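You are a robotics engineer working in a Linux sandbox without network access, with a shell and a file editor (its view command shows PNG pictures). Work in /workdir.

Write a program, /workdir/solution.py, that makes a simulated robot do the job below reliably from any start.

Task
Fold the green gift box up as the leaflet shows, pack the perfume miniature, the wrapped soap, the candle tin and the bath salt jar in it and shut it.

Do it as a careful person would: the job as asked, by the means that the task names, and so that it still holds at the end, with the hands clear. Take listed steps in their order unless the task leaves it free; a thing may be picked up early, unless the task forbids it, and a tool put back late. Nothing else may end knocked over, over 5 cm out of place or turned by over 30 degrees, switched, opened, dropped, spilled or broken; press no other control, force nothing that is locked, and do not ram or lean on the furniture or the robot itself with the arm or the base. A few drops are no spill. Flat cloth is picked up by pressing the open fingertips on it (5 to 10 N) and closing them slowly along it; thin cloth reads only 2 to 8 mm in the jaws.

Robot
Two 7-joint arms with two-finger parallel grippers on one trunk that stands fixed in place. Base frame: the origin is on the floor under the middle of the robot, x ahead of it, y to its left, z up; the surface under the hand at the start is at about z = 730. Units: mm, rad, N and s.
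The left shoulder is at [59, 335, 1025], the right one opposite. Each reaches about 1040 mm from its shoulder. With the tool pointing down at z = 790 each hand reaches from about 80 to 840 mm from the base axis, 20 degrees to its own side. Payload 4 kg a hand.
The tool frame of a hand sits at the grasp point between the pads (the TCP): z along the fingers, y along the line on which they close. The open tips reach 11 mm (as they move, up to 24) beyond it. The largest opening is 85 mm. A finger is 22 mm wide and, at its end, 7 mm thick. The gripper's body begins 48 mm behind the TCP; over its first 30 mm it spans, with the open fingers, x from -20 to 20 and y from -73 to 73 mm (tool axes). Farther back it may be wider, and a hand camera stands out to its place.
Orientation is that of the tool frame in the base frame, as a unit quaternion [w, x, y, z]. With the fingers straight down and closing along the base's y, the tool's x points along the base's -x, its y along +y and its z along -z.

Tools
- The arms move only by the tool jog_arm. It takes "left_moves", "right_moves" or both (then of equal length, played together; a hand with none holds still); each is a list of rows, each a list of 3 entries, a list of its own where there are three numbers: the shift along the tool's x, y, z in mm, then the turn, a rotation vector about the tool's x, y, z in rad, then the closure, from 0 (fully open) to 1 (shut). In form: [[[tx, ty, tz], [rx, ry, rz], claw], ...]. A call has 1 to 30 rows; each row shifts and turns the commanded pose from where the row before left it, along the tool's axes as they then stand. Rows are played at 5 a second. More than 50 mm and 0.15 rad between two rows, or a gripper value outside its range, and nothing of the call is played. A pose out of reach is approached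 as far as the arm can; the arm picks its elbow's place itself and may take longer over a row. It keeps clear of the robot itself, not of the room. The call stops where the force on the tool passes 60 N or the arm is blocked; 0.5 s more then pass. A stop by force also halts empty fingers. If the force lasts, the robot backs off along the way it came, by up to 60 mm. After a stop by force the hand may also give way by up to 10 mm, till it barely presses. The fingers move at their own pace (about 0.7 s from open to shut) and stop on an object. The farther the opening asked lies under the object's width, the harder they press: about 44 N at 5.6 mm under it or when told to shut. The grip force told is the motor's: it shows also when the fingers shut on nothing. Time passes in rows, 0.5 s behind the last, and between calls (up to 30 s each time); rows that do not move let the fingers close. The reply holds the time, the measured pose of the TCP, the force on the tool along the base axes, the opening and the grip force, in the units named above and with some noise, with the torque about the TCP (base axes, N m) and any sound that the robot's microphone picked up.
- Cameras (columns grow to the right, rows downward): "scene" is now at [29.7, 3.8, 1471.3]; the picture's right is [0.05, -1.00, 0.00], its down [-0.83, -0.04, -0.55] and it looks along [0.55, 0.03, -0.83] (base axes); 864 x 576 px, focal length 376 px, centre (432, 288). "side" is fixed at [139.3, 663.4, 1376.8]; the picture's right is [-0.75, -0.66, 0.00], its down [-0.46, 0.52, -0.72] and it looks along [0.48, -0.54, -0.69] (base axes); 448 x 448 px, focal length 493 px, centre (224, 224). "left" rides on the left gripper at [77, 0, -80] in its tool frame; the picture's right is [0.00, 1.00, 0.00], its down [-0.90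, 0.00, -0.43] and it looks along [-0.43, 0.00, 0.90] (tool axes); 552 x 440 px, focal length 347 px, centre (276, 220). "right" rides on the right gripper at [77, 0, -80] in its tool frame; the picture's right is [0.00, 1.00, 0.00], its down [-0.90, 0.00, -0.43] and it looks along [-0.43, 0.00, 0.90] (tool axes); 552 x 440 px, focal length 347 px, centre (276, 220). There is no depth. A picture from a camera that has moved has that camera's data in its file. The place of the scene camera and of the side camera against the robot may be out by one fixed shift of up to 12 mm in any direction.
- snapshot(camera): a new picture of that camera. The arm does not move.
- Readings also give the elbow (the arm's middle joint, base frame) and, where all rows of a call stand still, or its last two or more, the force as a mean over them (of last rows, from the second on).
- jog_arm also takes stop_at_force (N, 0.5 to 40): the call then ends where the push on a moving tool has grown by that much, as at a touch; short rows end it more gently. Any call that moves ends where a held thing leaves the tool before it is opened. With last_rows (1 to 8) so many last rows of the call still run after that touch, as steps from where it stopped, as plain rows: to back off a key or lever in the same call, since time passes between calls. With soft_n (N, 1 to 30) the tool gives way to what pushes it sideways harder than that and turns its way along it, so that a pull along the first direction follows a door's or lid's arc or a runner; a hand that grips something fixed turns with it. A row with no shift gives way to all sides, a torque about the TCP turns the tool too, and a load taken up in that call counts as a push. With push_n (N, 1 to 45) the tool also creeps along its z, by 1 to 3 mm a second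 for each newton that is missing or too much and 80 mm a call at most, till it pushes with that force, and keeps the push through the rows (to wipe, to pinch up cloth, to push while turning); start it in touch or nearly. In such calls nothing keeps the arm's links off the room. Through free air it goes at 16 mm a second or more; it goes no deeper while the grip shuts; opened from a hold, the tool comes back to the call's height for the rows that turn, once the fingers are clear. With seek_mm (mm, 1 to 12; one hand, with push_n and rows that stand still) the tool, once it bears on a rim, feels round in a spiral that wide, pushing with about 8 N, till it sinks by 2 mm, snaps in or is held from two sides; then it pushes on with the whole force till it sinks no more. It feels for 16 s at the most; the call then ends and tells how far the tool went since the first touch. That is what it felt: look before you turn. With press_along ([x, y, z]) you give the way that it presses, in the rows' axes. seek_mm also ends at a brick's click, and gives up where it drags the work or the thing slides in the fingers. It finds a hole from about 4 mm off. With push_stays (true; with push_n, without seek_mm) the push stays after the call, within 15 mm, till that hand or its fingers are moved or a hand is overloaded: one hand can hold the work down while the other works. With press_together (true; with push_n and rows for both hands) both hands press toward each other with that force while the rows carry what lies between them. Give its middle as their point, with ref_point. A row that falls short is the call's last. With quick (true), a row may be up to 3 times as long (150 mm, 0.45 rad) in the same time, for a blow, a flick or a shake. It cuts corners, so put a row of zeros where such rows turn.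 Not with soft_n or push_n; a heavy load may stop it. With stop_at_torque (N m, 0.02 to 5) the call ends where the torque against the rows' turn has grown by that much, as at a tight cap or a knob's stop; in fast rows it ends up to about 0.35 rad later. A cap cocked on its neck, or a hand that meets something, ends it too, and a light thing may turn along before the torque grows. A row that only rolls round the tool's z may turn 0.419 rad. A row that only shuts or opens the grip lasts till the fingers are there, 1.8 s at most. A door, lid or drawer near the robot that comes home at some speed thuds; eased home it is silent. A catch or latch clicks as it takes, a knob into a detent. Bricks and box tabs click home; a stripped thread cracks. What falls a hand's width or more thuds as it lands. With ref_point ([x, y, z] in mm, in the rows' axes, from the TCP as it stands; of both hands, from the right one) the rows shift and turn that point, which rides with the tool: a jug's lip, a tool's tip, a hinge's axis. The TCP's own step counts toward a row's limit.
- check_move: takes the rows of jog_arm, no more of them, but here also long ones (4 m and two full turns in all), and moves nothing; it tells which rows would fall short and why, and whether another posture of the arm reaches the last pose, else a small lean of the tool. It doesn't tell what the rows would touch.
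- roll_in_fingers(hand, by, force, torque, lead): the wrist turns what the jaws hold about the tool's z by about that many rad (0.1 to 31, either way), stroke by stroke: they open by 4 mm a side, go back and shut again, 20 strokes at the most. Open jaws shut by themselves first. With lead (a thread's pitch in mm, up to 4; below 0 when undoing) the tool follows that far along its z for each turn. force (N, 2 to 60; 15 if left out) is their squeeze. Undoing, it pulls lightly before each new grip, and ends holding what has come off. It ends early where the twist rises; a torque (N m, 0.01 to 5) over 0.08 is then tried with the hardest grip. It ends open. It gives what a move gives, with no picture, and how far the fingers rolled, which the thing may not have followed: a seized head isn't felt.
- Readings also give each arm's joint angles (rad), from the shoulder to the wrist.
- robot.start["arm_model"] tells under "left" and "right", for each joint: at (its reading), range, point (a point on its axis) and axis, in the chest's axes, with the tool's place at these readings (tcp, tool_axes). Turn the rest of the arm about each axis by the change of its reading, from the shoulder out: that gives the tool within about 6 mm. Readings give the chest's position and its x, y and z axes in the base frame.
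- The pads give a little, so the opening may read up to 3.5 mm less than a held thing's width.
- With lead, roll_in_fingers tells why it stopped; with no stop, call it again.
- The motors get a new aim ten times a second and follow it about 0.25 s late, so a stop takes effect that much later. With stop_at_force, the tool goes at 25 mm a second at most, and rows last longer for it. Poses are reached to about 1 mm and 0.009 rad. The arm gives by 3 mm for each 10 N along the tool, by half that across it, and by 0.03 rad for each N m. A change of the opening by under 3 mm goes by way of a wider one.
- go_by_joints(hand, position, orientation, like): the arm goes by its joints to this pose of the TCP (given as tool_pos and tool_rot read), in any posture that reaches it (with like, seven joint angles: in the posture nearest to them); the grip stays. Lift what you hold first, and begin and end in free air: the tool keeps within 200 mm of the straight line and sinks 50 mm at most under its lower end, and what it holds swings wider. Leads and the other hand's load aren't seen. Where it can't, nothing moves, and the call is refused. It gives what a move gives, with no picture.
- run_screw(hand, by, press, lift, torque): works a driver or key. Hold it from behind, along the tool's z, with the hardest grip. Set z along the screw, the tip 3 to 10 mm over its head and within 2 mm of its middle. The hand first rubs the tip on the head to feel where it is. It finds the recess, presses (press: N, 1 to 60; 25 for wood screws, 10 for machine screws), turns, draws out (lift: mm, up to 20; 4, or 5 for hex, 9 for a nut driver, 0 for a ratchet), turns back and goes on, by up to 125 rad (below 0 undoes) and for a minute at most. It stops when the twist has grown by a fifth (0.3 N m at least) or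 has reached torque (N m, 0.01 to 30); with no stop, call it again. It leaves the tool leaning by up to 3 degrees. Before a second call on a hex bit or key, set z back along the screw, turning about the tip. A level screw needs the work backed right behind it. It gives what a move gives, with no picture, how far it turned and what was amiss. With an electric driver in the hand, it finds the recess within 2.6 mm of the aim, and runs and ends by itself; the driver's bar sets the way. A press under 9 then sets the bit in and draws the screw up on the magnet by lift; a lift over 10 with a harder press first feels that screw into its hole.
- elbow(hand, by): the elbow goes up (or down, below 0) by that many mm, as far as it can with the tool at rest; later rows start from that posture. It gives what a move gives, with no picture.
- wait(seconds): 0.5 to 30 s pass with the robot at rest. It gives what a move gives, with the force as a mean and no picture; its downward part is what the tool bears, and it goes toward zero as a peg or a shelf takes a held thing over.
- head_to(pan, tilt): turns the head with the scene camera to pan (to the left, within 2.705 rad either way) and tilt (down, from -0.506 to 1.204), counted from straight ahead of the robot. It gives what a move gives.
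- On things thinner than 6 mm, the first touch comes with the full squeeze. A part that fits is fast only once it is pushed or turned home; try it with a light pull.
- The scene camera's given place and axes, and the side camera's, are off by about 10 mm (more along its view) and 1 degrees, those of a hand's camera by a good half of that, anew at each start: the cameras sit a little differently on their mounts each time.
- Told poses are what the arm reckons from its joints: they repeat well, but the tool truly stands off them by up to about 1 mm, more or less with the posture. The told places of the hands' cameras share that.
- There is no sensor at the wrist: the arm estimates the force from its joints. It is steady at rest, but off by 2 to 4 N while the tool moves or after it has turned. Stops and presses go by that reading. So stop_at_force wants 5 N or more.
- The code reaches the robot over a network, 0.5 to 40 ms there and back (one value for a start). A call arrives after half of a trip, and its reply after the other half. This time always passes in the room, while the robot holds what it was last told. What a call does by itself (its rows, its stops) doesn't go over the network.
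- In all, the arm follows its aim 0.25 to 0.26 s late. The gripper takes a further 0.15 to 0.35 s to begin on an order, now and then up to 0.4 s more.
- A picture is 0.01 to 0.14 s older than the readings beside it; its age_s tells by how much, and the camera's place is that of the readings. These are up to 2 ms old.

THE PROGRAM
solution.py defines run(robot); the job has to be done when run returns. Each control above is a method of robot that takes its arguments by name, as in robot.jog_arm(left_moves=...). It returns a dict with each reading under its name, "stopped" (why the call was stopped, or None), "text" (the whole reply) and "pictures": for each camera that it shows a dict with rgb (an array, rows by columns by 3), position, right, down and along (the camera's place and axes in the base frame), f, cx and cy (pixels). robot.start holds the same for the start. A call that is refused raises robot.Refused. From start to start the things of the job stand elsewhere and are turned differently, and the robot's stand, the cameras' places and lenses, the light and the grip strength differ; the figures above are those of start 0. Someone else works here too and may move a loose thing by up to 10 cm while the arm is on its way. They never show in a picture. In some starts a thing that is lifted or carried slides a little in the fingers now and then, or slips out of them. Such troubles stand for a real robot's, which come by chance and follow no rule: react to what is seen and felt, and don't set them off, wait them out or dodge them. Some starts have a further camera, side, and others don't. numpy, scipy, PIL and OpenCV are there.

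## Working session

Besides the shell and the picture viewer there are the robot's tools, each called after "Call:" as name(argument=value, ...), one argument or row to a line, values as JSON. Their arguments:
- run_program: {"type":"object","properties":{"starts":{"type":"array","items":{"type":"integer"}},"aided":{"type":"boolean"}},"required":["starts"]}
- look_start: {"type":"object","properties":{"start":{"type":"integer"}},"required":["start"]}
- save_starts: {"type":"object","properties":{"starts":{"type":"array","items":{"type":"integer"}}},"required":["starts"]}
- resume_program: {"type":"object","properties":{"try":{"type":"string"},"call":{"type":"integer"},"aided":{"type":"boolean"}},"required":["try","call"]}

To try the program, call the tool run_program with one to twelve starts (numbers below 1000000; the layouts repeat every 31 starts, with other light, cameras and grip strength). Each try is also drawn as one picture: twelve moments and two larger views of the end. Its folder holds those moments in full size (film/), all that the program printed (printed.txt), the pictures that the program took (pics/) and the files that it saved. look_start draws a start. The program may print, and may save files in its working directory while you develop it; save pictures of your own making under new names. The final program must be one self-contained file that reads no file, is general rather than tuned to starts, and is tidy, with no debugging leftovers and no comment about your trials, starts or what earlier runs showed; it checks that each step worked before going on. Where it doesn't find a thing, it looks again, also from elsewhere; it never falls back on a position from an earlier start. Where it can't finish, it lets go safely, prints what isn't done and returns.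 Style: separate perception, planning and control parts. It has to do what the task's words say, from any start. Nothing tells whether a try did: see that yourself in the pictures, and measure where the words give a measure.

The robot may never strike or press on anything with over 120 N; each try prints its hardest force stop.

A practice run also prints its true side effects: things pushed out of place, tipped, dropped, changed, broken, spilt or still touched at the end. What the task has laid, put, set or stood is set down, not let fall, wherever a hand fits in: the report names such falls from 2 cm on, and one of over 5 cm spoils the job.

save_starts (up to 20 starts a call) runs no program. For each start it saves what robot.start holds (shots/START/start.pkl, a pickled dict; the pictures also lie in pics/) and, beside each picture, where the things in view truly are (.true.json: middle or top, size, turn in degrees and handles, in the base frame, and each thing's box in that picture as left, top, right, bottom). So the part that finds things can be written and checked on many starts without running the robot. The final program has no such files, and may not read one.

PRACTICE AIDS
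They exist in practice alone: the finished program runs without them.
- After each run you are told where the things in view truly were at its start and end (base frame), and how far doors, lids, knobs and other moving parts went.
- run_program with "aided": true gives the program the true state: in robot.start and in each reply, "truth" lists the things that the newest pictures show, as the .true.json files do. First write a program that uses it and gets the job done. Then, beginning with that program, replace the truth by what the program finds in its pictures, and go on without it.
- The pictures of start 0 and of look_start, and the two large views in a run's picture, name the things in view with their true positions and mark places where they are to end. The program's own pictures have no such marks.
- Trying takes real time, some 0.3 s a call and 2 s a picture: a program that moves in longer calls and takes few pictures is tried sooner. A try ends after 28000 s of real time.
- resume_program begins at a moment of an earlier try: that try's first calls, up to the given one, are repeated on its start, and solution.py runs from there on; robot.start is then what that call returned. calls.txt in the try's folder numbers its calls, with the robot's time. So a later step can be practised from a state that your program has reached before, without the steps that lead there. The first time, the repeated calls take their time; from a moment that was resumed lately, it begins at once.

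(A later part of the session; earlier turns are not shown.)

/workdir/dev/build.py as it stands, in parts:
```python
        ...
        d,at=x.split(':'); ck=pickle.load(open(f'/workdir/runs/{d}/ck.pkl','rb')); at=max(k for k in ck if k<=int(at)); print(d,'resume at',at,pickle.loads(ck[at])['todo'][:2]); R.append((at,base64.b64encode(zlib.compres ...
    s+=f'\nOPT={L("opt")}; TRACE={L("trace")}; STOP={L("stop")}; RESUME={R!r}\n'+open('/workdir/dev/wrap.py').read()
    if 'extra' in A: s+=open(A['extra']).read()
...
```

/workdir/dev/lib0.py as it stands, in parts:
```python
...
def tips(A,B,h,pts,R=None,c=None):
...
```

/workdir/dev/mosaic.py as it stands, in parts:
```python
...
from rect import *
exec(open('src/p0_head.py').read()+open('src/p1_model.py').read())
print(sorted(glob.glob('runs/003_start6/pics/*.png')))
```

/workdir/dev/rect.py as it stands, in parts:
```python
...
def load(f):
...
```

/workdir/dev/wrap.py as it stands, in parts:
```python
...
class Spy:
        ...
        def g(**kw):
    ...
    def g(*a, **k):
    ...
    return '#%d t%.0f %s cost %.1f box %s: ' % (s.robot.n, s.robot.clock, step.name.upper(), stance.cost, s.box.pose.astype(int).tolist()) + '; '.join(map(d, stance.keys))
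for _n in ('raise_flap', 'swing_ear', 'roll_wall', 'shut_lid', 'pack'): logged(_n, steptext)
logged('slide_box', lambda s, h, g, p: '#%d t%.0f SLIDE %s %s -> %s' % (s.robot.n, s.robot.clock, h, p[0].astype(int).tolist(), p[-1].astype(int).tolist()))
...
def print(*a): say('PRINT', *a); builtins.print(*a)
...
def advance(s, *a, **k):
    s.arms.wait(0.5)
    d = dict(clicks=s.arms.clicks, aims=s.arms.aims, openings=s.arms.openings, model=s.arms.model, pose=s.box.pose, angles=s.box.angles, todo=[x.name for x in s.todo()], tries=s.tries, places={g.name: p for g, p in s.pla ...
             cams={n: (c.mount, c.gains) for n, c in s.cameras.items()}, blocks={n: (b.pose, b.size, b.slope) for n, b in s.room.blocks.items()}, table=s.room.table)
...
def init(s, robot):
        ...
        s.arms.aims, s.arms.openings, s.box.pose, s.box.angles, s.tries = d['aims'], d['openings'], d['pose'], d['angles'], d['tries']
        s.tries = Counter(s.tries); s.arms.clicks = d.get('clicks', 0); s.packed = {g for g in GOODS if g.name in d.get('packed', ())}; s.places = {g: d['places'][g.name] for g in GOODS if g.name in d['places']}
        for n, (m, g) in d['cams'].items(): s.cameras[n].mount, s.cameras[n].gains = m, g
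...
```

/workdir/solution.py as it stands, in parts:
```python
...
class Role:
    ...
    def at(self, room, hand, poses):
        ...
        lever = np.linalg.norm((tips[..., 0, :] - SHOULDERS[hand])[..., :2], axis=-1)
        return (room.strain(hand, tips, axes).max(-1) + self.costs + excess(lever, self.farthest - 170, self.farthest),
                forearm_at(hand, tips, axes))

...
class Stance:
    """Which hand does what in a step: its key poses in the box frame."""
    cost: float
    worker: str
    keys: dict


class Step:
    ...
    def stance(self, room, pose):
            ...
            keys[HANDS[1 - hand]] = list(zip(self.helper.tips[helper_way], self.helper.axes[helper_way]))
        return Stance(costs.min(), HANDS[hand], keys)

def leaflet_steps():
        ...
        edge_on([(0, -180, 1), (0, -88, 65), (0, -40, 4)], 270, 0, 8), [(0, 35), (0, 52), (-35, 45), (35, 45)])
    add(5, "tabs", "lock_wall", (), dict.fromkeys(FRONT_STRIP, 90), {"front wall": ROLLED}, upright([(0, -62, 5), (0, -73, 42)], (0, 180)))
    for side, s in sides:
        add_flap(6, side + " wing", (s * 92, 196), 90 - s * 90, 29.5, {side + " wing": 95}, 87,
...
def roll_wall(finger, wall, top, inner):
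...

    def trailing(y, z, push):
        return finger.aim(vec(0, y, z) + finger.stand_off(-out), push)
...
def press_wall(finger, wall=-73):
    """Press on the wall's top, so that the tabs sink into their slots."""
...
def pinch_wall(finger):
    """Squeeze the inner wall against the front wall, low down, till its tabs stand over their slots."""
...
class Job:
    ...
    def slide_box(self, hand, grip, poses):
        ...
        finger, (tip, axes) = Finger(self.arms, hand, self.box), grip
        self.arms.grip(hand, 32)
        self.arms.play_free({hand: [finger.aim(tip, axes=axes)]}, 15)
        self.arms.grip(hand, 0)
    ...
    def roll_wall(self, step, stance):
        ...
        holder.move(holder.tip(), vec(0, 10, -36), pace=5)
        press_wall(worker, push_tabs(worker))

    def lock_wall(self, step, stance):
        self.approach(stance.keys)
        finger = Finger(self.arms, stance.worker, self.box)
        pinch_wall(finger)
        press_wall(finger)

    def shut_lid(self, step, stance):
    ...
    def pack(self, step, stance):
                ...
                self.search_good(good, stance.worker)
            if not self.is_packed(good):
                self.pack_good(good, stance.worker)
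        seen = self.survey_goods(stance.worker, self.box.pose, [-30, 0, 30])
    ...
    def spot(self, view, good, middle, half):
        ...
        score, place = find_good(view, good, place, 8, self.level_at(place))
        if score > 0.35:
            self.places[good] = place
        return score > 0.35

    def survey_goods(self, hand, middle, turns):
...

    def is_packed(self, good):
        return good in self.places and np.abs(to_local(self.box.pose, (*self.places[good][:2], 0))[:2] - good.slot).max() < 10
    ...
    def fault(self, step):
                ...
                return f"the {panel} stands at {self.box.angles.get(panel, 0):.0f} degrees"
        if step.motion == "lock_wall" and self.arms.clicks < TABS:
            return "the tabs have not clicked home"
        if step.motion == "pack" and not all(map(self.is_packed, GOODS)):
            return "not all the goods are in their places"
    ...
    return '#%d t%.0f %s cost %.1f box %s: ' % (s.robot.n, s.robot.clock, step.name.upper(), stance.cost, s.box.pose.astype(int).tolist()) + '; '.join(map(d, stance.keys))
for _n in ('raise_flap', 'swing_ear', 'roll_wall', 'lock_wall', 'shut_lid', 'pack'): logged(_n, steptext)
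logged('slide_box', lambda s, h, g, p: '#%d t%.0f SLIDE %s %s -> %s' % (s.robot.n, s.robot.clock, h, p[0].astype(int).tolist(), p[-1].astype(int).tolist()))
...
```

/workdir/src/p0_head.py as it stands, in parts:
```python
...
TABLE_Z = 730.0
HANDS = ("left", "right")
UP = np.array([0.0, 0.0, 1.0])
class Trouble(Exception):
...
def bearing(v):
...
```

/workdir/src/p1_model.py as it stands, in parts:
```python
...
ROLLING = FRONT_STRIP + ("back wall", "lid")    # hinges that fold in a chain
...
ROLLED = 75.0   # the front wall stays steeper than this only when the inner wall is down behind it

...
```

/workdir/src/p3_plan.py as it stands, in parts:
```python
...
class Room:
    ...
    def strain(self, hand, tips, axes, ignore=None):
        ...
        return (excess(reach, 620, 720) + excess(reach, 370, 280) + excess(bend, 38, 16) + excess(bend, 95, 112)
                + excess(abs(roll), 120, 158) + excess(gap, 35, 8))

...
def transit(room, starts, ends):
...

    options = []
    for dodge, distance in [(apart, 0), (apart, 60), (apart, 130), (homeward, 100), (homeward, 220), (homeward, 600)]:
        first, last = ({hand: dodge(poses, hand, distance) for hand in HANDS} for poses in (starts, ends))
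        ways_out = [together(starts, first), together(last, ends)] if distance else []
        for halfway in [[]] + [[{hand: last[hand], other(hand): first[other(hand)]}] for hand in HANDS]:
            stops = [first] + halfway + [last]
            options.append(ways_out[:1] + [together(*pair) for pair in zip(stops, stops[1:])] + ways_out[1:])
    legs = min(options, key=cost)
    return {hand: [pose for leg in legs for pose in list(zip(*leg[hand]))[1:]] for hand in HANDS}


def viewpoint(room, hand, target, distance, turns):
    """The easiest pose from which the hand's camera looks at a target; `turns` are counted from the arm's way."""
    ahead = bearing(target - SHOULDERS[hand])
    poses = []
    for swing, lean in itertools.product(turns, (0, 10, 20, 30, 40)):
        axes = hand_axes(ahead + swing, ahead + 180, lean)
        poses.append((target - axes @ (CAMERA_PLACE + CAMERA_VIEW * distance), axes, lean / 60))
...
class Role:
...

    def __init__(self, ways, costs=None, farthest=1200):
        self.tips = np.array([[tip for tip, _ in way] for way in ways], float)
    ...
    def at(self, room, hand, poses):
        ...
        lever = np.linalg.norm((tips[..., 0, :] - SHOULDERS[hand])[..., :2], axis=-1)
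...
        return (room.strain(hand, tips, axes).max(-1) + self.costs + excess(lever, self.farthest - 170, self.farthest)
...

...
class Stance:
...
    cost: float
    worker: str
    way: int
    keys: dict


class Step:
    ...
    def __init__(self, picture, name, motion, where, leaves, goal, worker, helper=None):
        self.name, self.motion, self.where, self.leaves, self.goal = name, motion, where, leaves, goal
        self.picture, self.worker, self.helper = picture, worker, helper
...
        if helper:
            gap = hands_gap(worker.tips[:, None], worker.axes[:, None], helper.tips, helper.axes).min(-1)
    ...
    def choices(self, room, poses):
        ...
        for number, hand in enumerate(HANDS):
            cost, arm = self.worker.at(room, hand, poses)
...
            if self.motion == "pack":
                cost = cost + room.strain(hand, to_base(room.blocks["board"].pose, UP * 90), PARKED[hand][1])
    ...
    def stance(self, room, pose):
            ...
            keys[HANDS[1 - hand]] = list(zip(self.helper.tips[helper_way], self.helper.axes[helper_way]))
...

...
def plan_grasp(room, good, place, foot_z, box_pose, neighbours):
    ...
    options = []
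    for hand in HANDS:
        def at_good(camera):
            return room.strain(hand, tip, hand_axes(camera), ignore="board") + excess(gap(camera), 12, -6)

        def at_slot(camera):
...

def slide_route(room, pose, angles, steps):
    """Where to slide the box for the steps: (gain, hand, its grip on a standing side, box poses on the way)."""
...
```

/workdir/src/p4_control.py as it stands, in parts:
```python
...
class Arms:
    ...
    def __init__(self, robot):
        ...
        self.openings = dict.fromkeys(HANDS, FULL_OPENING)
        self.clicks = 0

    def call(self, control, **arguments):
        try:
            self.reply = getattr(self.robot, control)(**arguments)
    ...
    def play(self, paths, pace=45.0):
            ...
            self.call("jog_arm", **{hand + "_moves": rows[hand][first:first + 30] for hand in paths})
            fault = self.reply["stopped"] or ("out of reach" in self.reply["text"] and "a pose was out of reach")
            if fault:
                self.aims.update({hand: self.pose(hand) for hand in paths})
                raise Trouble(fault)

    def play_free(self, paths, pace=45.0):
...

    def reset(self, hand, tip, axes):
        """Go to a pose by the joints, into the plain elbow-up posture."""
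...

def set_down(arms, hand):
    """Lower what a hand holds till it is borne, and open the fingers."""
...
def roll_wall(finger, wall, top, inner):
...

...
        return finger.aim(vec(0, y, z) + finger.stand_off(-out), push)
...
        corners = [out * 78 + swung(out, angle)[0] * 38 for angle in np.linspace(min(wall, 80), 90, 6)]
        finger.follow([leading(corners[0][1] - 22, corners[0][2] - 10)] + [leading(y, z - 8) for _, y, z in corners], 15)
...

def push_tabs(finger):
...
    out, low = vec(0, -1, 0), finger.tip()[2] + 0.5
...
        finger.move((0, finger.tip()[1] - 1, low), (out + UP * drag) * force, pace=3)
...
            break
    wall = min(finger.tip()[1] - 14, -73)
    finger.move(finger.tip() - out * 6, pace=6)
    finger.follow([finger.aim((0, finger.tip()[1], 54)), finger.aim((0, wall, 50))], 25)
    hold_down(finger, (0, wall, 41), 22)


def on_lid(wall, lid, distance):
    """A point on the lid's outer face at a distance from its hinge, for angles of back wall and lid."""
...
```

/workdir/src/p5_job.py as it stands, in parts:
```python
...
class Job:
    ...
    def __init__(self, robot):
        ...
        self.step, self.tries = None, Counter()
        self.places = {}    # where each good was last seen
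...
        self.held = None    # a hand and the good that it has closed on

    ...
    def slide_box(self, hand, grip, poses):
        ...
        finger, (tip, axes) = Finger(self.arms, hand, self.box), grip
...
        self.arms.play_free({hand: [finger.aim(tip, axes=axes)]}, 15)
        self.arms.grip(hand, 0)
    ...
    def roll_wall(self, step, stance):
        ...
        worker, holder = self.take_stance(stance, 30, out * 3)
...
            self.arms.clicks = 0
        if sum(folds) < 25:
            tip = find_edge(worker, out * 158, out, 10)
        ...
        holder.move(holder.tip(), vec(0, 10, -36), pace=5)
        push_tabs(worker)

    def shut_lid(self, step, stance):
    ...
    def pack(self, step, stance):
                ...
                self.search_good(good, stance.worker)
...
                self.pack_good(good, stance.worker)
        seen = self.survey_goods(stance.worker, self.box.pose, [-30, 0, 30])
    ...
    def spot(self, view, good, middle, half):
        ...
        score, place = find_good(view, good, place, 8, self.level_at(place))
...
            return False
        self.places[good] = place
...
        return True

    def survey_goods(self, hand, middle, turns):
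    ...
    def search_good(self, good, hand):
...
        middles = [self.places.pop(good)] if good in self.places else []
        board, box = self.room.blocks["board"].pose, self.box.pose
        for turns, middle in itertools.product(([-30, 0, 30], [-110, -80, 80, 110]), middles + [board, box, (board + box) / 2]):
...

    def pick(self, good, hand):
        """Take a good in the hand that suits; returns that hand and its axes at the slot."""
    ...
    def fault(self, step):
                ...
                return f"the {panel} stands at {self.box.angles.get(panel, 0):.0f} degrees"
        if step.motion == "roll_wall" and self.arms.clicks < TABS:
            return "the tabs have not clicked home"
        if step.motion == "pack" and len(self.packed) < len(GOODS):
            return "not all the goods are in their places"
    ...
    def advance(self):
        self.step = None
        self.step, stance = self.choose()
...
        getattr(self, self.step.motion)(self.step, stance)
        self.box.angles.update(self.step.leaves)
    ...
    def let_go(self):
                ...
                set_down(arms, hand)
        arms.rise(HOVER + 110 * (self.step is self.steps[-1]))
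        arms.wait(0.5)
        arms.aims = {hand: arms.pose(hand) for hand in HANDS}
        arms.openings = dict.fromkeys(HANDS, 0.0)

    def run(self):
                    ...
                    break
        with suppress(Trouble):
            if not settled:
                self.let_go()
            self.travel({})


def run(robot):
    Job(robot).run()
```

Call:
resume_program(
  try="067_start10",
  call=204,
  aided=true,
)

```text
start 10: the program ran to its end; ended at 317 s after 23 calls; force stops 0; side effects: coffret is still touched; coffret front is still touched; coffret roll is still touched; coffret inner is still touched; picture: runs/073_start10/film.png
truly, at the start (base frame, mm): green gift box middle [514.0, 169.0, 731.0], turned -16.0 degrees; perfume miniature middle [479.0, -116.0, 749.0], turned 4.0 degrees; green gift box inside top [514.0, 170.0, 733.0], turned -16.0 degrees; wrapped soap middle [563.0, -110.0, 749.0], turned 8.0 degrees; candle tin middle [486.0, -216.0, 750.0], turned 4.0 degrees; bath salt jar middle [570.0, -210.0, 751.0], turned 4.0 degrees; green gift box back wall middle [541.0, 261.0, 731.0], turned to -0.0 degrees (shut 90.0, open 0.0); green gift box left side middle [403.0, 201.0, 731.0], turned to 0.0 degrees (shut 90.0, open 0.0); green gift box front wall middle [487.0, 77.0, 731.0], turned to -0.0 degrees (shut 90.0, open 0.0); green gift box right side middle [625.0, 136.0, 731.0], turned to 0.0 degrees (shut 90.0, open 0.0); green gift box left back ear middle [430.0, 292.0, 731.0], turned to 0.0 degrees (shut 90.0, open 0.0); green gift box wall top middle [481.0, 55.0, 731.0], turned to -0.0 degrees (shut 90.0, open 0.0); green gift box right back ear middle [651.0, 228.0, 731.0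], turned to 0.0 degrees (shut 90.0, open 0.0); green gift box left front ear middle [376.0, 108.0, 731.0], turned to 0.0 degrees (shut 90.0, open 0.0); green gift box inner wall middle [475.0, 34.0, 731.0], turned to 0.0 degrees (shut 90.0, open 0.0); green gift box right front ear middle [598.0, 44.0, 731.0], turned to 0.0 degrees (shut 90.0, open 0.0)
truly, at the end (base frame, mm): green gift box middle [357.0, 471.0, 954.0], turned -25.0 degrees; perfume miniature middle [479.0, -116.0, 749.0], turned 4.0 degrees; wrapped soap middle [563.0, -110.0, 749.0], turned 8.0 degrees; candle tin middle [486.0, -216.0, 750.0], turned 4.0 degrees; bath salt jar middle [570.0, -210.0, 751.0], turned 4.0 degrees; green gift box inner wall middle [329.0, 410.0, 983.0], turned to 127.8 degrees (shut 90.0, open 0.0); green gift box front wall middle [324.0, 399.0, 968.0], turned to 83.9 degrees (shut 90.0, open 0.0); green gift box wall top middle [323.0, 396.0, 990.0], turned to 6.0 degrees (shut 90.0, open 0.0); green gift box right front ear middle [392.0, 373.0, 967.0], turned to 89.3 degrees (shut 90.0, open 0.0); green gift box left front ear middle [260.0, 434.0, 968.0], turned to 89.3 degrees (shut 90.0, open 0.0); green gift box right side middle [444.0, 430.0, 972.0], turned to 91.5 degrees (shut 90.0, open 0.0); green gift box left side middle [270.0, 510.0, 974.0], turned to 91.6 degrees (shut 90.0, open 0.0); green gift box right back ear middle [454.0, 504.0, 976.0], turned to 94.1 degrees (shut 90.0, open 0.0); green gift box left back ear middle [320.0, 567.0, 977.0], turned to 90.2 degrees (shut 90.0, open 0.0); green gift box back wall middle [398.0, 558.0, 960.0], turned to -0.7 degrees (shut 90.0, open 0.0); green gift box lid middle [436.0, 640.0, 964.0],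 turned to -0.1 degrees (shut 90.0, open 0.0)
truly, parts that move: green gift box back wall turns from 90 (shut) to 0 (open) degrees: -0 at the start, -1 to 1 on the way, -0.7 at the end; green gift box left side turns from 90 (shut) to 0 (open) degrees: 0 at the start, 0 to 92 on the way, 91.6 at the end; green gift box front wall turns from 90 (shut) to 0 (open) degrees: -0 at the start, -0 to 90.8 on the way, 83.9 at the end; green gift box right side turns from 90 (shut) to 0 (open) degrees: 0 at the start, 0 to 92 on the way, 91.5 at the end; green gift box left back ear turns from 90 (shut) to 0 (open) degrees: 0 at the start, 0 to 90.4 on the way, 90.2 at the end; green gift box wall top turns from 90 (shut) to 0 (open) degrees: -0 at the start, -0 to 99 on the way, 6 at the end; green gift box right back ear turns from 90 (shut) to 0 (open) degrees: 0 at the start, 0 to 94.4 on the way, 94.1 at the end; green gift box left front ear turns from 90 (shut) to 0 (open) degrees: 0 at the start, 0 to 93.6 on the way, 89.3 at the end
Giving up, since the holding finger did not land on the card. Not done: tabs, left wing, right wing, flap, goods, lid
```

```bash
cd /workdir && for r in $(ls -d runs/* | tail -2); do echo == $r; cut -c1-150 $r/log.txt | grep -vE 'find_edge|loosen|take_stance' | head -34; done
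```

```text
== runs/072_start0
#175 t247 FRONT WALL cost 1.1 box [520, 181, 58]: r [0, -180] cam-90 lean14@-180; l [0, 35] cam90 lean27@45
  #181 hold_down t252 FW0 WT-0 IW-0 |l -0.5,34.8,7.2 F1,0,1 |r 0.3,-179.1,17.2 F0,-0,-0
  #182 hold_down t254 FW0 WT-0 IW-0 |l -0.5,35.0,6.2 F0,-2,-25 |r -0.0,-179.0,17.4 F1,-0,-1
  #192 lift_edge t268 FW54 WT10 IW9 |l -0.3,35.7,6.1 F0,-3,-26 |r -2.0,-123.8,66.4 F-0,2,-0
  #194 roll_wall t276 FW90 WT98 IW49 |l -0.3,35.7,6.1 F0,-3,-25 |r -0.8,-38.1,3.7 F1,-6,-4
  #195 roll_wall t277 FW90 WT98 IW49 |l -0.2,35.9,6.4 F-0,10,-37 |r -0.8,-38.0,3.8 F1,-6,-4
  #196 push_tabs t278 FW88 WT98 IW51 |l -0.3,35.8,6.4 F-0,10,-37 |r -0.8,-39.1,4.1 F1,-10,2
  #197 push_tabs t279 FW88 WT97 IW60 |l -0.3,35.8,6.4 F-0,10,-37 |r -0.5,-43.3,4.8 F1,-13,3
  #198 push_tabs t280 FW88 WT96 IW60 |l -0.3,35.8,6.4 F-0,10,-37 |r -0.5,-43.5,4.9 F1,-21,4
  #199 push_tabs t281 FW88 WT95 IW62 |l -0.2,35.8,6.4 F-0,10,-37 |r -0.7,-43.8,5.1 F2,-24,4
  #200 push_tabs t282 FW88 WT93 IW66 |l -0.2,35.6,6.4 F-0,10,-37 |r -0.6,-44.7,4.9 F1,-24,5
  #201 push_tabs t283 FW88 WT80 IW86 |l -0.1,35.3,6.4 F-0,11,-37 |r 0.8,-50.6,8.6 F1,-20,2
  #202 push_tabs t285 FW88 WT79 IW88 |l -0.1,35.3,6.4 F-0,10,-37 |r 0.9,-51.3,8.7 F2,-23,-16
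  #203 push_tabs t287 FW90 WT70 IW108 |l -0.2,34.9,6.4 F-0,11,-36 |r 2.0,-57.9,11.3 F1,-18,3
  #204 push_tabs t288 FW90 WT70 IW108 |l -0.2,34.9,6.4 F-0,11,-36 |r 1.9,-58.0,11.3 F2,-24,2
    #205 heard: click, click
  #205 push_tabs t290 FW89 WT82 IW98 |l -0.1,34.8,6.4 F-0,11,-36 |r 1.8,-58.6,4.9 F-2,-22,-11
  #206 push_tabs t292 FW89 WT82 IW98 |l -0.2,34.7,6.4 F-0,12,-36 |r 0.9,-58.5,5.3 F-1,-23,9
  #207 push_tabs t293 FW89 WT82 IW98 |l -0.2,34.6,6.4 F-0,12,-36 |r 1.0,-58.6,5.3 F-1,-23,9
  #208 push_tabs t295 FW89 WT83 IW98 |l -0.2,34.5,6.4 F-0,12,-36 |r 1.5,-59.1,5.2 F-2,-22,-11
  #209 push_tabs t297 FW89 WT82 IW98 |l -0.2,34.4,6.4 F-0,12,-36 |r 1.1,-58.9,5.4 F-1,-23,9
  #210 push_tabs t298 FW89 WT82 IW98 |l -0.3,34.2,6.4 F-0,12,-36 |r 1.1,-59.0,5.5 F-1,-23,9
  #211 push_tabs t300 FW89 WT83 IW98 |l -0.3,34.2,6.4 F-0,12,-36 |r 1.5,-59.6,5.3 F-1,-15,-5
  #212 push_tabs t301 FW89 WT83 IW96 |l -0.3,34.5,6.4 F-0,12,-36 |r 0.5,-53.2,5.9 F2,-1,-2
  #213 press_wall t302 FW89 WT83 IW96 |l -0.3,34.9,6.4 F-0,11,-36 |r -0.8,-73.7,50.8 F2,-0,-2
  #214 hold_down t304 FW89 WT83 IW96 |l -0.1,35.3,6.4 F-0,11,-37 |r -0.7,-73.5,42.3 F2,-0,-1
  #215 hold_down t305 FW90 WT88 IW91 |l -0.2,35.5,6.4 F-0,10,-37 |r -0.5,-72.4,41.1 F0,-1,-21
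  look2 slr  err [-0.1  0.5 -0.1] FW90/89 WT90/88 IW90/91 0.2s
END #220 t309 real 152 cpu 5 Ls91 Rs91 Lfe90 Rfe90 Lbe95 Rbe93 FW89 WT88 IW91 todo ['left wing', 'right wing', 'flap']
== runs/073_start10
#205 t287 TABS cost 0.0 box [514, 168, -15]: l [0, -62] cam0 lean0@-90
  #209 pinch_wall t293 FW89 WT71 IW103 |l -0.8,-61.8,104.8 F0,-1,-1 w51.8
  #210 pinch_wall t295 FW89 WT71 IW103 |l 0.4,-60.2,48.6 F-0,0,-1 w51.8
  #211 pinch_wall t296 FW89 WT71 IW103 |l -0.7,-60.0,21.7 F1,-0,0 w51.8
  #212 pinch_wall t298 FW89 WT71 IW103 |l -0.5,-59.9,3.0 F1,-0,-0 w51.8
  #213 pinch_wall t299 FW80 WT60 IW74 |l -0.6,-60.0,4.3 F1,-0,-1 w36.7
  #215 pinch_wall t301 FW84 WT26 IW114 tilt3 |l -0.4,-66.5,4.9 F0,1,0 w32.4
  #217 pinch_wall t304 FW83 WT9 IW124 tilt2 |l 0.1,-73.4,4.5 F-1,1,1 w33.1
  #219 pinch_wall t306 FW82 WT10 IW122 tilt1 |l 0.3,-73.4,4.4 F-1,1,2 w33.1
  #220 pinch_wall t308 FW82 WT10 IW122 tilt1 |l -0.7,-72.4,57.3 F1,1,1 w33.1
  #221 pinch_wall t309 FW83 WT8 IW125 tilt1 |l -0.5,-72.5,58.3 F1,1,-1 w32.8
  #222 press_wall t310 FW83 WT7 IW126 tilt1 |l 0.2,-73.6,49.9 F-0,1,0 w32.8
  #223 hold_down t311 FW83 WT7 IW126 tilt2 |l -0.2,-73.6,40.0 F0,1,-0 w32.8
  #224 hold_down t312 FW83 WT7 IW126 tilt2 |l -5.7,-71.5,27.4 F1,-0,0 w32.8
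  !! #224 t312 the holding finger did not land on the card
  trouble    t312 FW83 WT7 IW126 tilt2 |l -5.7,-71.5,27.4 F1,-0,0 w32.8
PRINT Giving up, since the holding finger did not land on the card. Not done: tabs, left wing, right wing, flap, goods, lid
END #227 t317 real 52 cpu 4 Ls92 Rs92 Lfe89 Rfe89 Lbe90 Rbe94 FW84 WT6 IW128 todo ['tabs', 'left wing', 'right wing']
```

```bash
cd /workdir && python3 - <<'E'
p='src/p4_control.py'; s=open(p).read()
old=s[s.index('def push_tabs'):s.index('def on_lid')]
new='''def push_tabs(finger):
    """Work the inner wall's foot to its slots, dragging up and down on it in turn, then press on the wall's top."""
    out, low = vec(0, -1, 0), finger.tip()[2] + 0.5
    ramp = [(force, 0.25) for force in (10, 16, 20, 23, 25, 25)]
    for force, drag in ramp + [(22, -0.5), (25, 0.45), (25, 0.45)] * 6 + [(22, -0.5)]:
        finger.move((0, finger.tip()[1] - 1, low), (out + UP * drag) * force, pace=3)
        if finger.arms.clicks >= TABS or finger.tip()[1] < -66:     # home, or the box is sliding
            break
    wall = min(finger.tip()[1] - 14, -73)
    finger.move(finger.tip() - out * 6, pace=6)
    finger.follow([finger.aim((0, finger.tip()[1], 54)), finger.aim((0, wall, 50))], 25)
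    hold_down(finger, (0, wall, 41), 22)


'''
s=s.replace(old,new)
s=s.replace('''    if top + inner > 60:
        corners''','''    if wall > ROLLED:
        aims = [leading(-160, 62), trailing(-52, 62)]
    elif top + inner > 60:
        corners''')
s=s.replace("    def trailing(y, z, push):","    def trailing(y, z, push=(0, 0, 0)):")
open(p,'w').write(s)

p='src/p1_model.py'; s=open(p).read()
s=s.replace('''ROLLED = 75.0 ''','''TABS = 2        # each clicks as it drops into its slot
ROLLED = 75.0 ''')
open(p,'w').write(s)

p='src/p3_plan.py'; s=open(p).read()
s=s.replace('''    add(5, "tabs", "lock_wall", (), dict.fromkeys(FRONT_STRIP, 90), {"front wall": ROLLED}, upright([(0, -62, 5), (0, -73, 42)], (0, 180)))
''','')
s=s.replace('''    def __init__(self, ways, costs=None, farthest=1200):''','''    def __init__(self, ways, costs=None, farthest=1200):''')
s=s.replace('''        return (room.strain(hand, tips, axes).max(-1) + self.costs + excess(lever, self.farthest - 170, self.farthest),
                forearm_at(hand, tips, axes))''','''        off_table = (self.tips[:, 0, 2] < CARD) * (room.over_edge(tips[..., 0, :]) > 8)
        return (room.strain(hand, tips, axes).max(-1) + self.costs + excess(lever, self.farthest - 170, self.farthest)
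                + off_table, forearm_at(hand, tips, axes))''')
s=s.replace('''    """Which hand does what in a step: its key poses in the box frame."""
    cost: float
    worker: str
    keys: dict
''','''    """Which hand works in a step and in which of its ways, and each hand's key poses in the box frame."""
    cost: float
    worker: str
    way: int
    keys: dict
''')
s=s.replace("return Stance(costs.min(), HANDS[hand], keys)","return Stance(costs.min(), HANDS[hand], way, keys)")
s=s.replace('''        self.picture, self.worker, self.helper = picture, worker, helper
''','''        self.picture, self.worker, self.helper = picture, worker, helper
        self.misses = {hand: np.zeros(len(worker.costs)) for hand in HANDS}     # how often each way has failed
''')
s=s.replace('''            cost, arm = self.worker.at(room, hand, poses)
''','''            cost, arm = self.worker.at(room, hand, poses)
            cost = cost + 0.4 * self.misses[hand]
''')
open(p,'w').write(s)

p='src/p5_job.py'; s=open(p).read()
s=s.replace("TABS = 2\n","")
s=s.replace('''        self.arms.clicks = 0
        if sum(folds) < 25:''','''        if folds[0] <= ROLLED:
            self.arms.clicks = 0
        if sum(folds) < 25:''')
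s=s.replace('''        press_wall(worker, push_tabs(worker))

    def lock_wall(self, step, stance):
        self.approach(stance.keys)
        finger = Finger(self.arms, stance.worker, self.box)
        pinch_wall(finger)
        press_wall(finger)
''','''        push_tabs(worker)
''')
s=s.replace('if step.motion == "lock_wall" and','if step.motion == "roll_wall" and')
s=s.replace('''        self.arms.grip(hand, 32)
        self.arms.play_free({hand: [finger.aim(tip, axes=axes)]}, 15)''','''        self.arms.grip(hand, 24)
        self.arms.play_free({hand: [finger.aim(tip, axes=axes)]}, 15)''')
s=s.replace("            self.arms.grip(hand, 32)\n","            self.arms.grip(hand, 24)\n")
s=s.replace('''        self.places = {}    # where each good was last seen
''','''        self.places = {}    # where each good was last seen
        self.packed = set() # the goods that were then in their places in the box
''')
s=s.replace('''            if not self.is_packed(good):
                self.pack_good''','''            if good not in self.packed:
                self.pack_good''')
s=s.replace('''        if score > 0.35:
            self.places[good] = place
        return score > 0.35
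''','''        if score < 0.35:
            return False
        self.places[good] = place
        self.packed.discard(good)
        if np.abs(to_local(self.box.pose, (*place[:2], 0))[:2] - good.slot).max() < 10:
            self.packed.add(good)
        return True
''')
old=s[s.index("    def is_packed"):s.index("    def pick(")]
s=s.replace(old,'')
s=s.replace("        if not self.is_packed(good):\n            raise","        if good not in self.packed:\n            raise")
s=s.replace("not all(map(self.is_packed, GOODS))","len(self.packed) < len(GOODS)")
s=s.replace('''        middles = [self.places.pop(good)] if good in self.places else []
''','''        self.packed.discard(good)
        middles = [self.places.pop(good)] if good in self.places else []
''')
s=s.replace('''        self.step, stance = self.choose()
''','''        self.step, stance = self.choose()
        self.step.misses[stance.worker][stance.way] += 1
''')
open(p,'w').write(s)
p='dev/wrap.py'; s=open(p).read()
s=s.replace("'roll_wall', 'lock_wall',","'roll_wall',")
s=s.replace("places={g.name: p for g, p in s.places.items()},","places={g.name: p for g, p in s.places.items()}, packed=[g.name for g in s.packed],")
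s=s.replace("s.arms.clicks = d.get('clicks', 0);","s.arms.clicks = d.get('clicks', 0); s.packed = {g for g in GOODS if g.name in d.get('packed', ())};")
open(p,'w').write(s)
E
cat dev/t4.py; cat dev/pt.py | head -30
cat > dev/t12.py <<'E'
import glob,pickle
exec('\n\n'.join(open(f).read() for f in sorted(glob.glob('/workdir/src/p*.py'))))
np.set_printoptions(suppress=True,precision=1,linewidth=200)
d=pickle.loads(pickle.load(open('runs/067_start21/ck.pkl','rb'))[385])
room=Room(); room.blocks={n:Block(*b) for n,b in d['blocks'].items()}; room.table=d['table']
for name,p in d['places'].items():
  for h in HANDS:
    out=[]
    for c in range(0,360,60):
        tip=vec(*p[:2],741); ax=hand_axes(c); r=posture(h,forearm_at(h,tip,ax),ax)
        out.append('%.1f'%room.strain(h,tip,ax,ignore='board'))
    print(name,p,h,np.array(r),out)
E
python3 dev/t12.py
```

```text
exec(open('/workdir/dev/pt.py').read())
R=json.load(open('/workdir/dev/rooms.json')); t=time.time(); S=leaflet_steps()
ims=[]
for s in (map(int,sys.argv[1:]) if len(sys.argv)>1 else range(31)):
    T=R[str(s)]; room=Room(); pose=np.array(T['box'],float); t=time.time()
    room.add('board',Block(np.array(T['board']),(170,200,36))); room.add('leaflet',Block(np.array(T['leaflet']),LEAFLET,LEAFLET_SLOPE)); room.note_table(np.array(T['table']))
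    todo=list(S); ang={}; line='%2d %s'%(s,pose.astype(int).tolist()); P=[(pose,{})]
    while todo:
        pick=lambda:min(((x.stance(room,pose),x) for x in due(todo)),key=lambda z:z[0].cost)
        st,x=pick()
        if st.cost>1.4 and ang:
            gain,hand,grip,way=slide_route(room,pose,ang,todo)
            if gain>0.7: pose=way[-1]; line+=' >%s%s'%(hand[0],pose.astype(int).tolist()); st,x=pick(); P.append((pose,dict(ang)))
        line+=' %s%.1f'%(st.worker[0],st.cost)+('(%s)'%x.name if st.cost>2 else ''); todo.remove(x); ang.update(x.leaves)
    print(line.replace(', ',','),'%.0fs'%(time.time()-t),flush=True)
    im=np.full((225,250,3),255,np.uint8); px=lambda p:np.stack([(650-p[...,1])/5,(1200-p[...,0])/5],-1).astype(np.int32)
    for b in room.blocks.values(): cv2.fillPoly(im,[px(b.corners()[[0,1,3,2]])],(150,120,90))
    cv2.polylines(im,[px(room.table[ConvexHull(room.table[:,:2]).vertices])],True,(200,200,200))
    for (p,a),col in zip(P,[(255,0,0),(0,170,0),(0,0,255),(0,0,0),(255,0,255),(0,200,200)]):
        for q in px(BLANK.edges(p,a)[BLANK.is_cut]): cv2.circle(im,tuple(q),0,col)
    cv2.putText(im,str(s),(2,14),0,.5,(0,0,0)); ims.append(im)
sheet(ims,7)
import sys,glob,json,time,pickle,os
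import numpy as np
np.set_printoptions(suppress=True,precision=2,linewidth=200)
exec(''.join(open(f).read() for f in sorted(glob.glob('/workdir/src/p[0-3]*.py'))))
def pic(f):
    c=json.load(open(f.replace('.png','.json'))); c['rgb']=cv2.imread(f)[:,:,::-1].copy(); return c
def ownballs(p,w=0):
    ax=np.stack([p['right'],p['down'],p['along']],1); M=np.array([[0,-.9,-.43],[1,0,0],[0,-.43,.9]]); M=Rotation.from_matrix(M).as_matrix()
    R=ax@M.T; t=np.array(p['position'])-R@[77,0,-80]; b=hand_balls(w); return np.c_[b[:,:3]@R.T+t,b[:,3]]
def draw(o,sc=1.5):
    im=cv2.resize(np.clip(o.view.rgb,0,255).astype(np.uint8),None,fx=sc,fy=sc)
    for p,t,f in zip(o.pixels,o.targets,o.found):
        cv2.circle(im,tuple(np.round(((p+.5)*sc-.5)*8).astype(int)),8,(255,255,0) if f else (255,0,0),-1,cv2.LINE_AA,3)
    return im
def sheet(ims,cols,f='/workdir/v/m.png'):
    h=max(i.shape[0] for i in ims); w=max(i.shape[1] for i in ims); W=np.zeros((h*((len(ims)+cols-1)//cols),w*cols,3),np.uint8)
    for k,i in enumerate(ims): W[k//cols*h:k//cols*h+i.shape[0],k%cols*w:k%cols*w+i.shape[1]]=i
    cv2.imwrite(f,W[:,:,::-1])
def calib(s):
    d=f'/workdir/runs/042_start{s}/pics/'; C={n:Camera(n) for n in('scene','left','right')}
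    sc=View(C['scene'],pic(sorted(glob.glob(d+'*scene.png'))[1]),[]); t=time.time()
    score,pose=search_box(sc,{},vec(550,80),350,np.arange(-180,180,5)); pose,_,o=fit_box([sc],pose,{},spans=(15,8,4)); print('coarse',score,pose,agreement(o),time.time()-t)
    V=[]
    for h in HANDS:
        if h=='left' and s==1: pass
        for f in sorted(glob.glob(d+f'*_{h}.png'))[1:4]:
            p=pic(f); V.append(View(C[h],p,ownballs(p)))
    return C,sc,V,pose
perfume miniature [588.3   1.  102. ] left [627.8  57.9 -27.7] ['0.0', '0.0', '0.7', '0.5', '0.0', '0.0']
perfume miniature [588.3   1.  102. ] right [628.9  58.1 -92.4] ['0.0', '0.0', '0.0', '0.5', '0.7', '0.0']
wrapped soap [510.1 -14.  102. ] left [572.5  49.  -22.3] ['0.0', '0.0', '1.0', '0.3', '0.0', '0.0']
wrapped soap [510.1 -14.  102. ] right [555.9  46.6 -95.4] ['0.0', '0.0', '0.0', '0.4', '0.9', '0.0']
candle tin [ 339. -351.    0.] left [742.6  93.8   7.8] ['51.5', '51.5', '103.4', '51.5', '51.5', '51.5']
candle tin [ 339. -351.    0.] right [284.8  11.1 -56.7] ['52.4', '52.4', '52.4', '104.6', '52.4', '52.4']
bath salt jar [ 410. -398.    0.] left [814.2  93.5   4.4] ['53.8', '53.8', '105.9', '53.8', '53.8', '53.8']
bath salt jar [ 410. -398.    0.] right [360.   21.2 -49.8] ['0.6', '0.6', '0.7', '52.3', '0.6', '0.6']
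```

```bash
cd /workdir && python3 - <<'E'
p='src/p3_plan.py'; s=open(p).read()
old=s[s.index('    options = []\n    for hand in HANDS:\n        def at_good'):s.index('def slide_route')]
new='''    options = []
    for hand, lean in itertools.product(HANDS, (0, -12, 12)):
        def axes(camera):
            return hand_axes(camera, camera, lean)

        def at_good(camera):
            return room.strain(hand, tip, axes(camera), ignore="board") + excess(gap(camera), 12, -6)

        def at_slot(camera):
            return room.strain(hand, slot, axes(box_pose[2] + camera))
        pick, put = min(cameras, key=at_good), min((90, 270) if good.is_round else (0, 180), key=at_slot)
        opening = good.size[0] + np.interp(gap(pick), [-6, 0], [9, 18])
        options.append((at_good(pick) + at_slot(put) + abs(lean) / 12, hand, (tip, axes(pick)), opening, axes(put)))
    return min(options, key=lambda option: option[0])[1:]


'''
s=s.replace(old,new)
s=s.replace('''                + excess(abs(roll), 120, 158) + excess(gap, 35, 8))''','''                + excess(abs(roll), 120, 158) + excess(gap, 35, 8) + IMPOSSIBLE * (reach > UPPER_ARM + FOREARM))''')
open(p,'w').write(s)

p='src/p4_control.py'; s=open(p).read()
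s=s.replace('''        self.clicks = 0

''','''        self.clicks = 0
        self.is_cramped = False     # an arm has come to its limits, or to the other arm

''',1)
s=s.replace('''            fault = self.reply["stopped"] or ("out of reach" in self.reply["text"] and "a pose was out of reach")
            if fault:
                self.aims.update({hand: self.pose(hand) for hand in paths})
                raise Trouble(fault)
''','''            short = "out of reach" in self.reply["text"]
            if short or self.reply["stopped"]:
                self.is_cramped |= short
                self.aims.update({hand: self.pose(hand) for hand in paths})
                raise Trouble(self.reply["stopped"] or "a pose was out of reach")
''')
old=s[s.index('    def reset(self'):s.index('def set_down')]
new='''    def unwind(self):
        """Park both hands by the joints, in the plain elbow-up posture."""
        for hand in sorted(HANDS, key=lambda hand: -np.linalg.norm(self.pose(hand)[0] - PARKED[hand][0])):
            (tip, axes), side = PARKED[hand], 1 if hand == "left" else -1
            swing = -side * np.radians(bearing(tip - SHOULDERS[hand]))
            roll = wrap(np.pi - side * np.radians(bearing(-axes[:, 0])) - swing, 2 * np.pi)
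            self.call("go_by_joints", hand=hand, position=(tip - axes[:, 2] * TIP).tolist(),
                      orientation=np.roll(Rotation.from_matrix(axes).as_quat(), 1).tolist(),
                      like=[swing, 0.5, 0, 1.5, 0, 1.1, roll])
            self.aims[hand] = self.pose(hand) if self.reply["stopped"] else (tip, axes)
            self.grip(hand, 0)
        self.is_cramped = False


'''
s=s.replace(old,new)
open(p,'w').write(s)

p='src/p5_job.py'; s=open(p).read()
s=s.replace('''        for hand in HANDS:
            self.arms.reset(hand, *PARKED[hand])
            self.arms.grip(hand, 0)
''','''        self.arms.unwind()
''')
s=s.replace('''        arms.rise(HOVER + 110 * (self.step is self.steps[-1]))
        arms.wait(0.5)
        arms.aims = {hand: arms.pose(hand) for hand in HANDS}
        arms.openings = dict.fromkeys(HANDS, 0.0)
''','''        with suppress(Trouble):
            arms.rise(HOVER + 110 * (self.step is self.steps[-1]))
        arms.wait(0.5)
        arms.aims = {hand: arms.pose(hand) for hand in HANDS}
        if min(tip[2] for tip, _ in arms.aims.values()) < TABLE_Z + 70:
            raise Trouble("the hands cannot be lifted")
        arms.openings = dict.fromkeys(HANDS, 0.0)
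        if arms.is_cramped:
            arms.unwind()
''')
open(p,'w').write(s)
E
python3 dev/build.py opt=ck; (timeout 560 python3 dev/t4.py > /tmp/t4.txt 2>&1; cat /tmp/t4.txt | cut -c1-190)
```

```text
 0 [542,140,79] l0.3 >l[522,180,59] r0.5 l0.2 r0.3 l0.4 r0.5 r1.1 r0.6 r0.7 l0.8 l0.2 >l[542,180,9] l0.5 13s
 1 [487,192,47] l0.4 r0.5 l0.2 r0.3 r0.3 l0.4 r0.7 r0.7 l1.0 >l[507,52,-3] l0.6 r0.1 l0.6 7s
 2 [658,52,102] l0.6 r0.6 r0.2 l0.5 l0.7 >r[598,-8,12] r0.3 r0.5 l0.5 l0.7 r0.7 r0.4 l0.2 9s
 3 [609,97,-39] r0.9 l1.1 l0.3 r0.4 r0.4 l1.1 >l[449,77,-69] r0.9 r0.7 l0.9 l1.1 r0.0 >r[629,37,11] l0.4 6s
 4 [428,234,-113] l0.6 r0.7 l0.3 r0.3 r0.3 l0.6 >l[468,114,7] r0.5 r0.8 l0.9 l1.0 r0.2 l1.0 11s
 5 [359,200,-92] r0.5 l0.7 l0.4 r0.5 r0.5 r1.4 >r[339,40,-12] r0.9 r0.6 l0.7 l0.8 r0.1 >l[499,220,-2] l0.4 11s
 6 [395,207,-26] l0.6 r0.6 l0.2 r0.2 r0.3 >r[415,67,-26] l0.7 r1.1 l0.5 r0.6 l0.8 r0.0 l1.3 12s
 7 [610,54,-125] r0.6 >r[570,-6,-95] l0.2 l0.1 r0.2 r0.3 l0.6 >r[650,-106,15] r1.3 r0.6 >r[650,-166,15] l0.4 l1.2 r0.2 >r[630,14,-175] r0.2 8s
 8 [600,75,-109] r0.5 l1.3 l0.2 r0.4 r0.5 l0.6 r1.6 >l[540,55,-119] l1.3 >r[680,-45,61] l0.4 r0.7 >r[540,55,-99] r0.3 >l[560,55,-139] r2.2(lid) 8s
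 9 [568,151,-90] r0.4 l0.4 l0.2 r0.3 l0.4 r0.9 r1.4 >l[548,-29,0] l0.4 r0.5 l0.6 r0.0 l0.4 19s
10 [514,169,-16] l0.5 r0.6 r0.2 l0.4 r0.5 l0.7 r1.1 >r[334,109,-86] r0.3 l0.3 l0.4 r0.0 >r[514,189,4] l0.2 28s
11 [513,201,-7] l0.5 r0.6 l0.1 r0.2 l0.7 r1.0 r1.0 >r[333,121,-87] r0.3 l0.3 l0.4 r0.0 >r[633,41,3] l0.2 37s
12 [619,81,-37] r1.0 l1.1 l0.3 r0.3 r0.4 l1.3 >l[579,21,3] r0.4 l0.7 l1.0 r1.0 l0.2 l0.1 7s
13 [645,67,-10] r1.0 >l[625,67,50] l0.7 l0.2 r0.4 r0.5 l1.2 r1.2 l0.4 r0.6 >l[565,167,190] r0.4 l0.0 r0.5 11s
14 [582,-10,-111] l0.3 r0.4 l0.1 r0.3 r0.4 l0.7 >l[582,-30,19] r0.6 l0.3 l0.5 r0.6 r0.2 l0.4 11s
15 [449,257,-65] r0.6 l0.9 r0.2 l0.4 l0.4 l1.4 >l[449,97,-5] r0.7 r0.6 l0.8 l0.9 r0.0 l0.7 14s
16 [611,226,-41] r1.7 >l[491,86,-91] l0.4 l0.2 r0.3 r0.4 l0.5 r0.5 r0.9 l1.0 >r[431,66,-51] l0.5 r0.0 >r[631,66,9] l0.4 16s
17 [625,83,-148] r0.9 l1.0 l0.3 l0.4 r0.4 >l[645,-37,12] l0.5 r0.9 l0.7 r0.8 l1.3 r0.8 l0.3 6s
18 [613,75,-128] l0.5 r0.7 l0.2 r0.4 r0.5 l1.0 >l[553,-65,2] r0.5 l0.3 r0.5 l0.6 r0.2 l0.1 7s
19 [603,121,-31] r0.9 r1.4 r0.3 l0.4 r0.5 l0.8 >l[563,21,-1] r0.4 l0.6 r0.9 l1.0 l0.1 l0.1 7s
20 [616,8,-25] l1.0 r1.3 r0.3 l0.4 r0.5 >l[496,-32,-85] r0.2 l0.6 l1.0 r1.0 >r[576,-92,-5] l0.4 r0.0 l0.7 8s
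21 [603,-65,-56] r0.4 l0.6 r0.2 l0.4 l0.4 r0.8 >r[583,55,-186] l0.6 r0.4 l0.6 r0.7 r0.7 r0.1 6s
22 [383,244,-58] r0.4 l1.1 r0.2 l0.4 l0.4 r0.7 >l[523,144,22] r0.6 l0.9 r1.1 l1.3 l0.2 l0.9 12s
23 [401,235,4] l0.4 r0.5 r0.2 l0.3 r0.7 r0.9 r0.8 >r[481,35,4] l0.4 r0.5 l0.8 r0.0 l0.8 34s
24 [626,190,-21] r1.0 >l[566,170,-91] r0.5 l0.2 r0.4 l0.4 r1.1 r1.2 >l[706,170,89] l0.4 r0.4 r0.6 l0.8 >l[646,70,-1] l0.4 8s
25 [523,9,-81] r0.3 l1.2 l0.2 r0.3 l0.4 >l[583,9,-91] r0.2 >l[503,-11,-81] l0.8 r0.9 >r[623,-171,29] l0.6 l0.7 r0.0 >r[583,29,-171] r0.1 4s
26 [436,199,41] l0.4 r0.5 l0.3 r0.3 r0.3 l0.4 r0.6 r1.0 l1.1 >l[596,179,191] r0.4 l0.0 r0.9 8s
27 [458,185,-18] r0.4 l0.4 l0.1 r0.2 r0.3 l0.8 >l[498,165,52] r1.0 r0.6 l0.8 r1.0 l0.1 >l[518,225,2] l0.4 5s
28 [552,28,-107] l0.3 r0.4 l0.2 r0.3 l0.6 >l[592,-52,13] r0.7 r0.7 l0.4 l0.5 r0.6 r0.1 l0.2 4s
29 [502,196,-57] r0.6 l0.8 r0.1 l0.3 l0.5 r0.5 >l[522,136,53] r0.8 r0.6 l0.7 r0.7 l0.0 >r[582,76,3] l0.1 7s
30 [513,194,-35] r0.6 r0.8 l0.2 r0.3 r0.4 l0.5 >l[593,-6,15] r0.6 l0.5 l0.5 r0.6 r0.3 l0.2 8s
```

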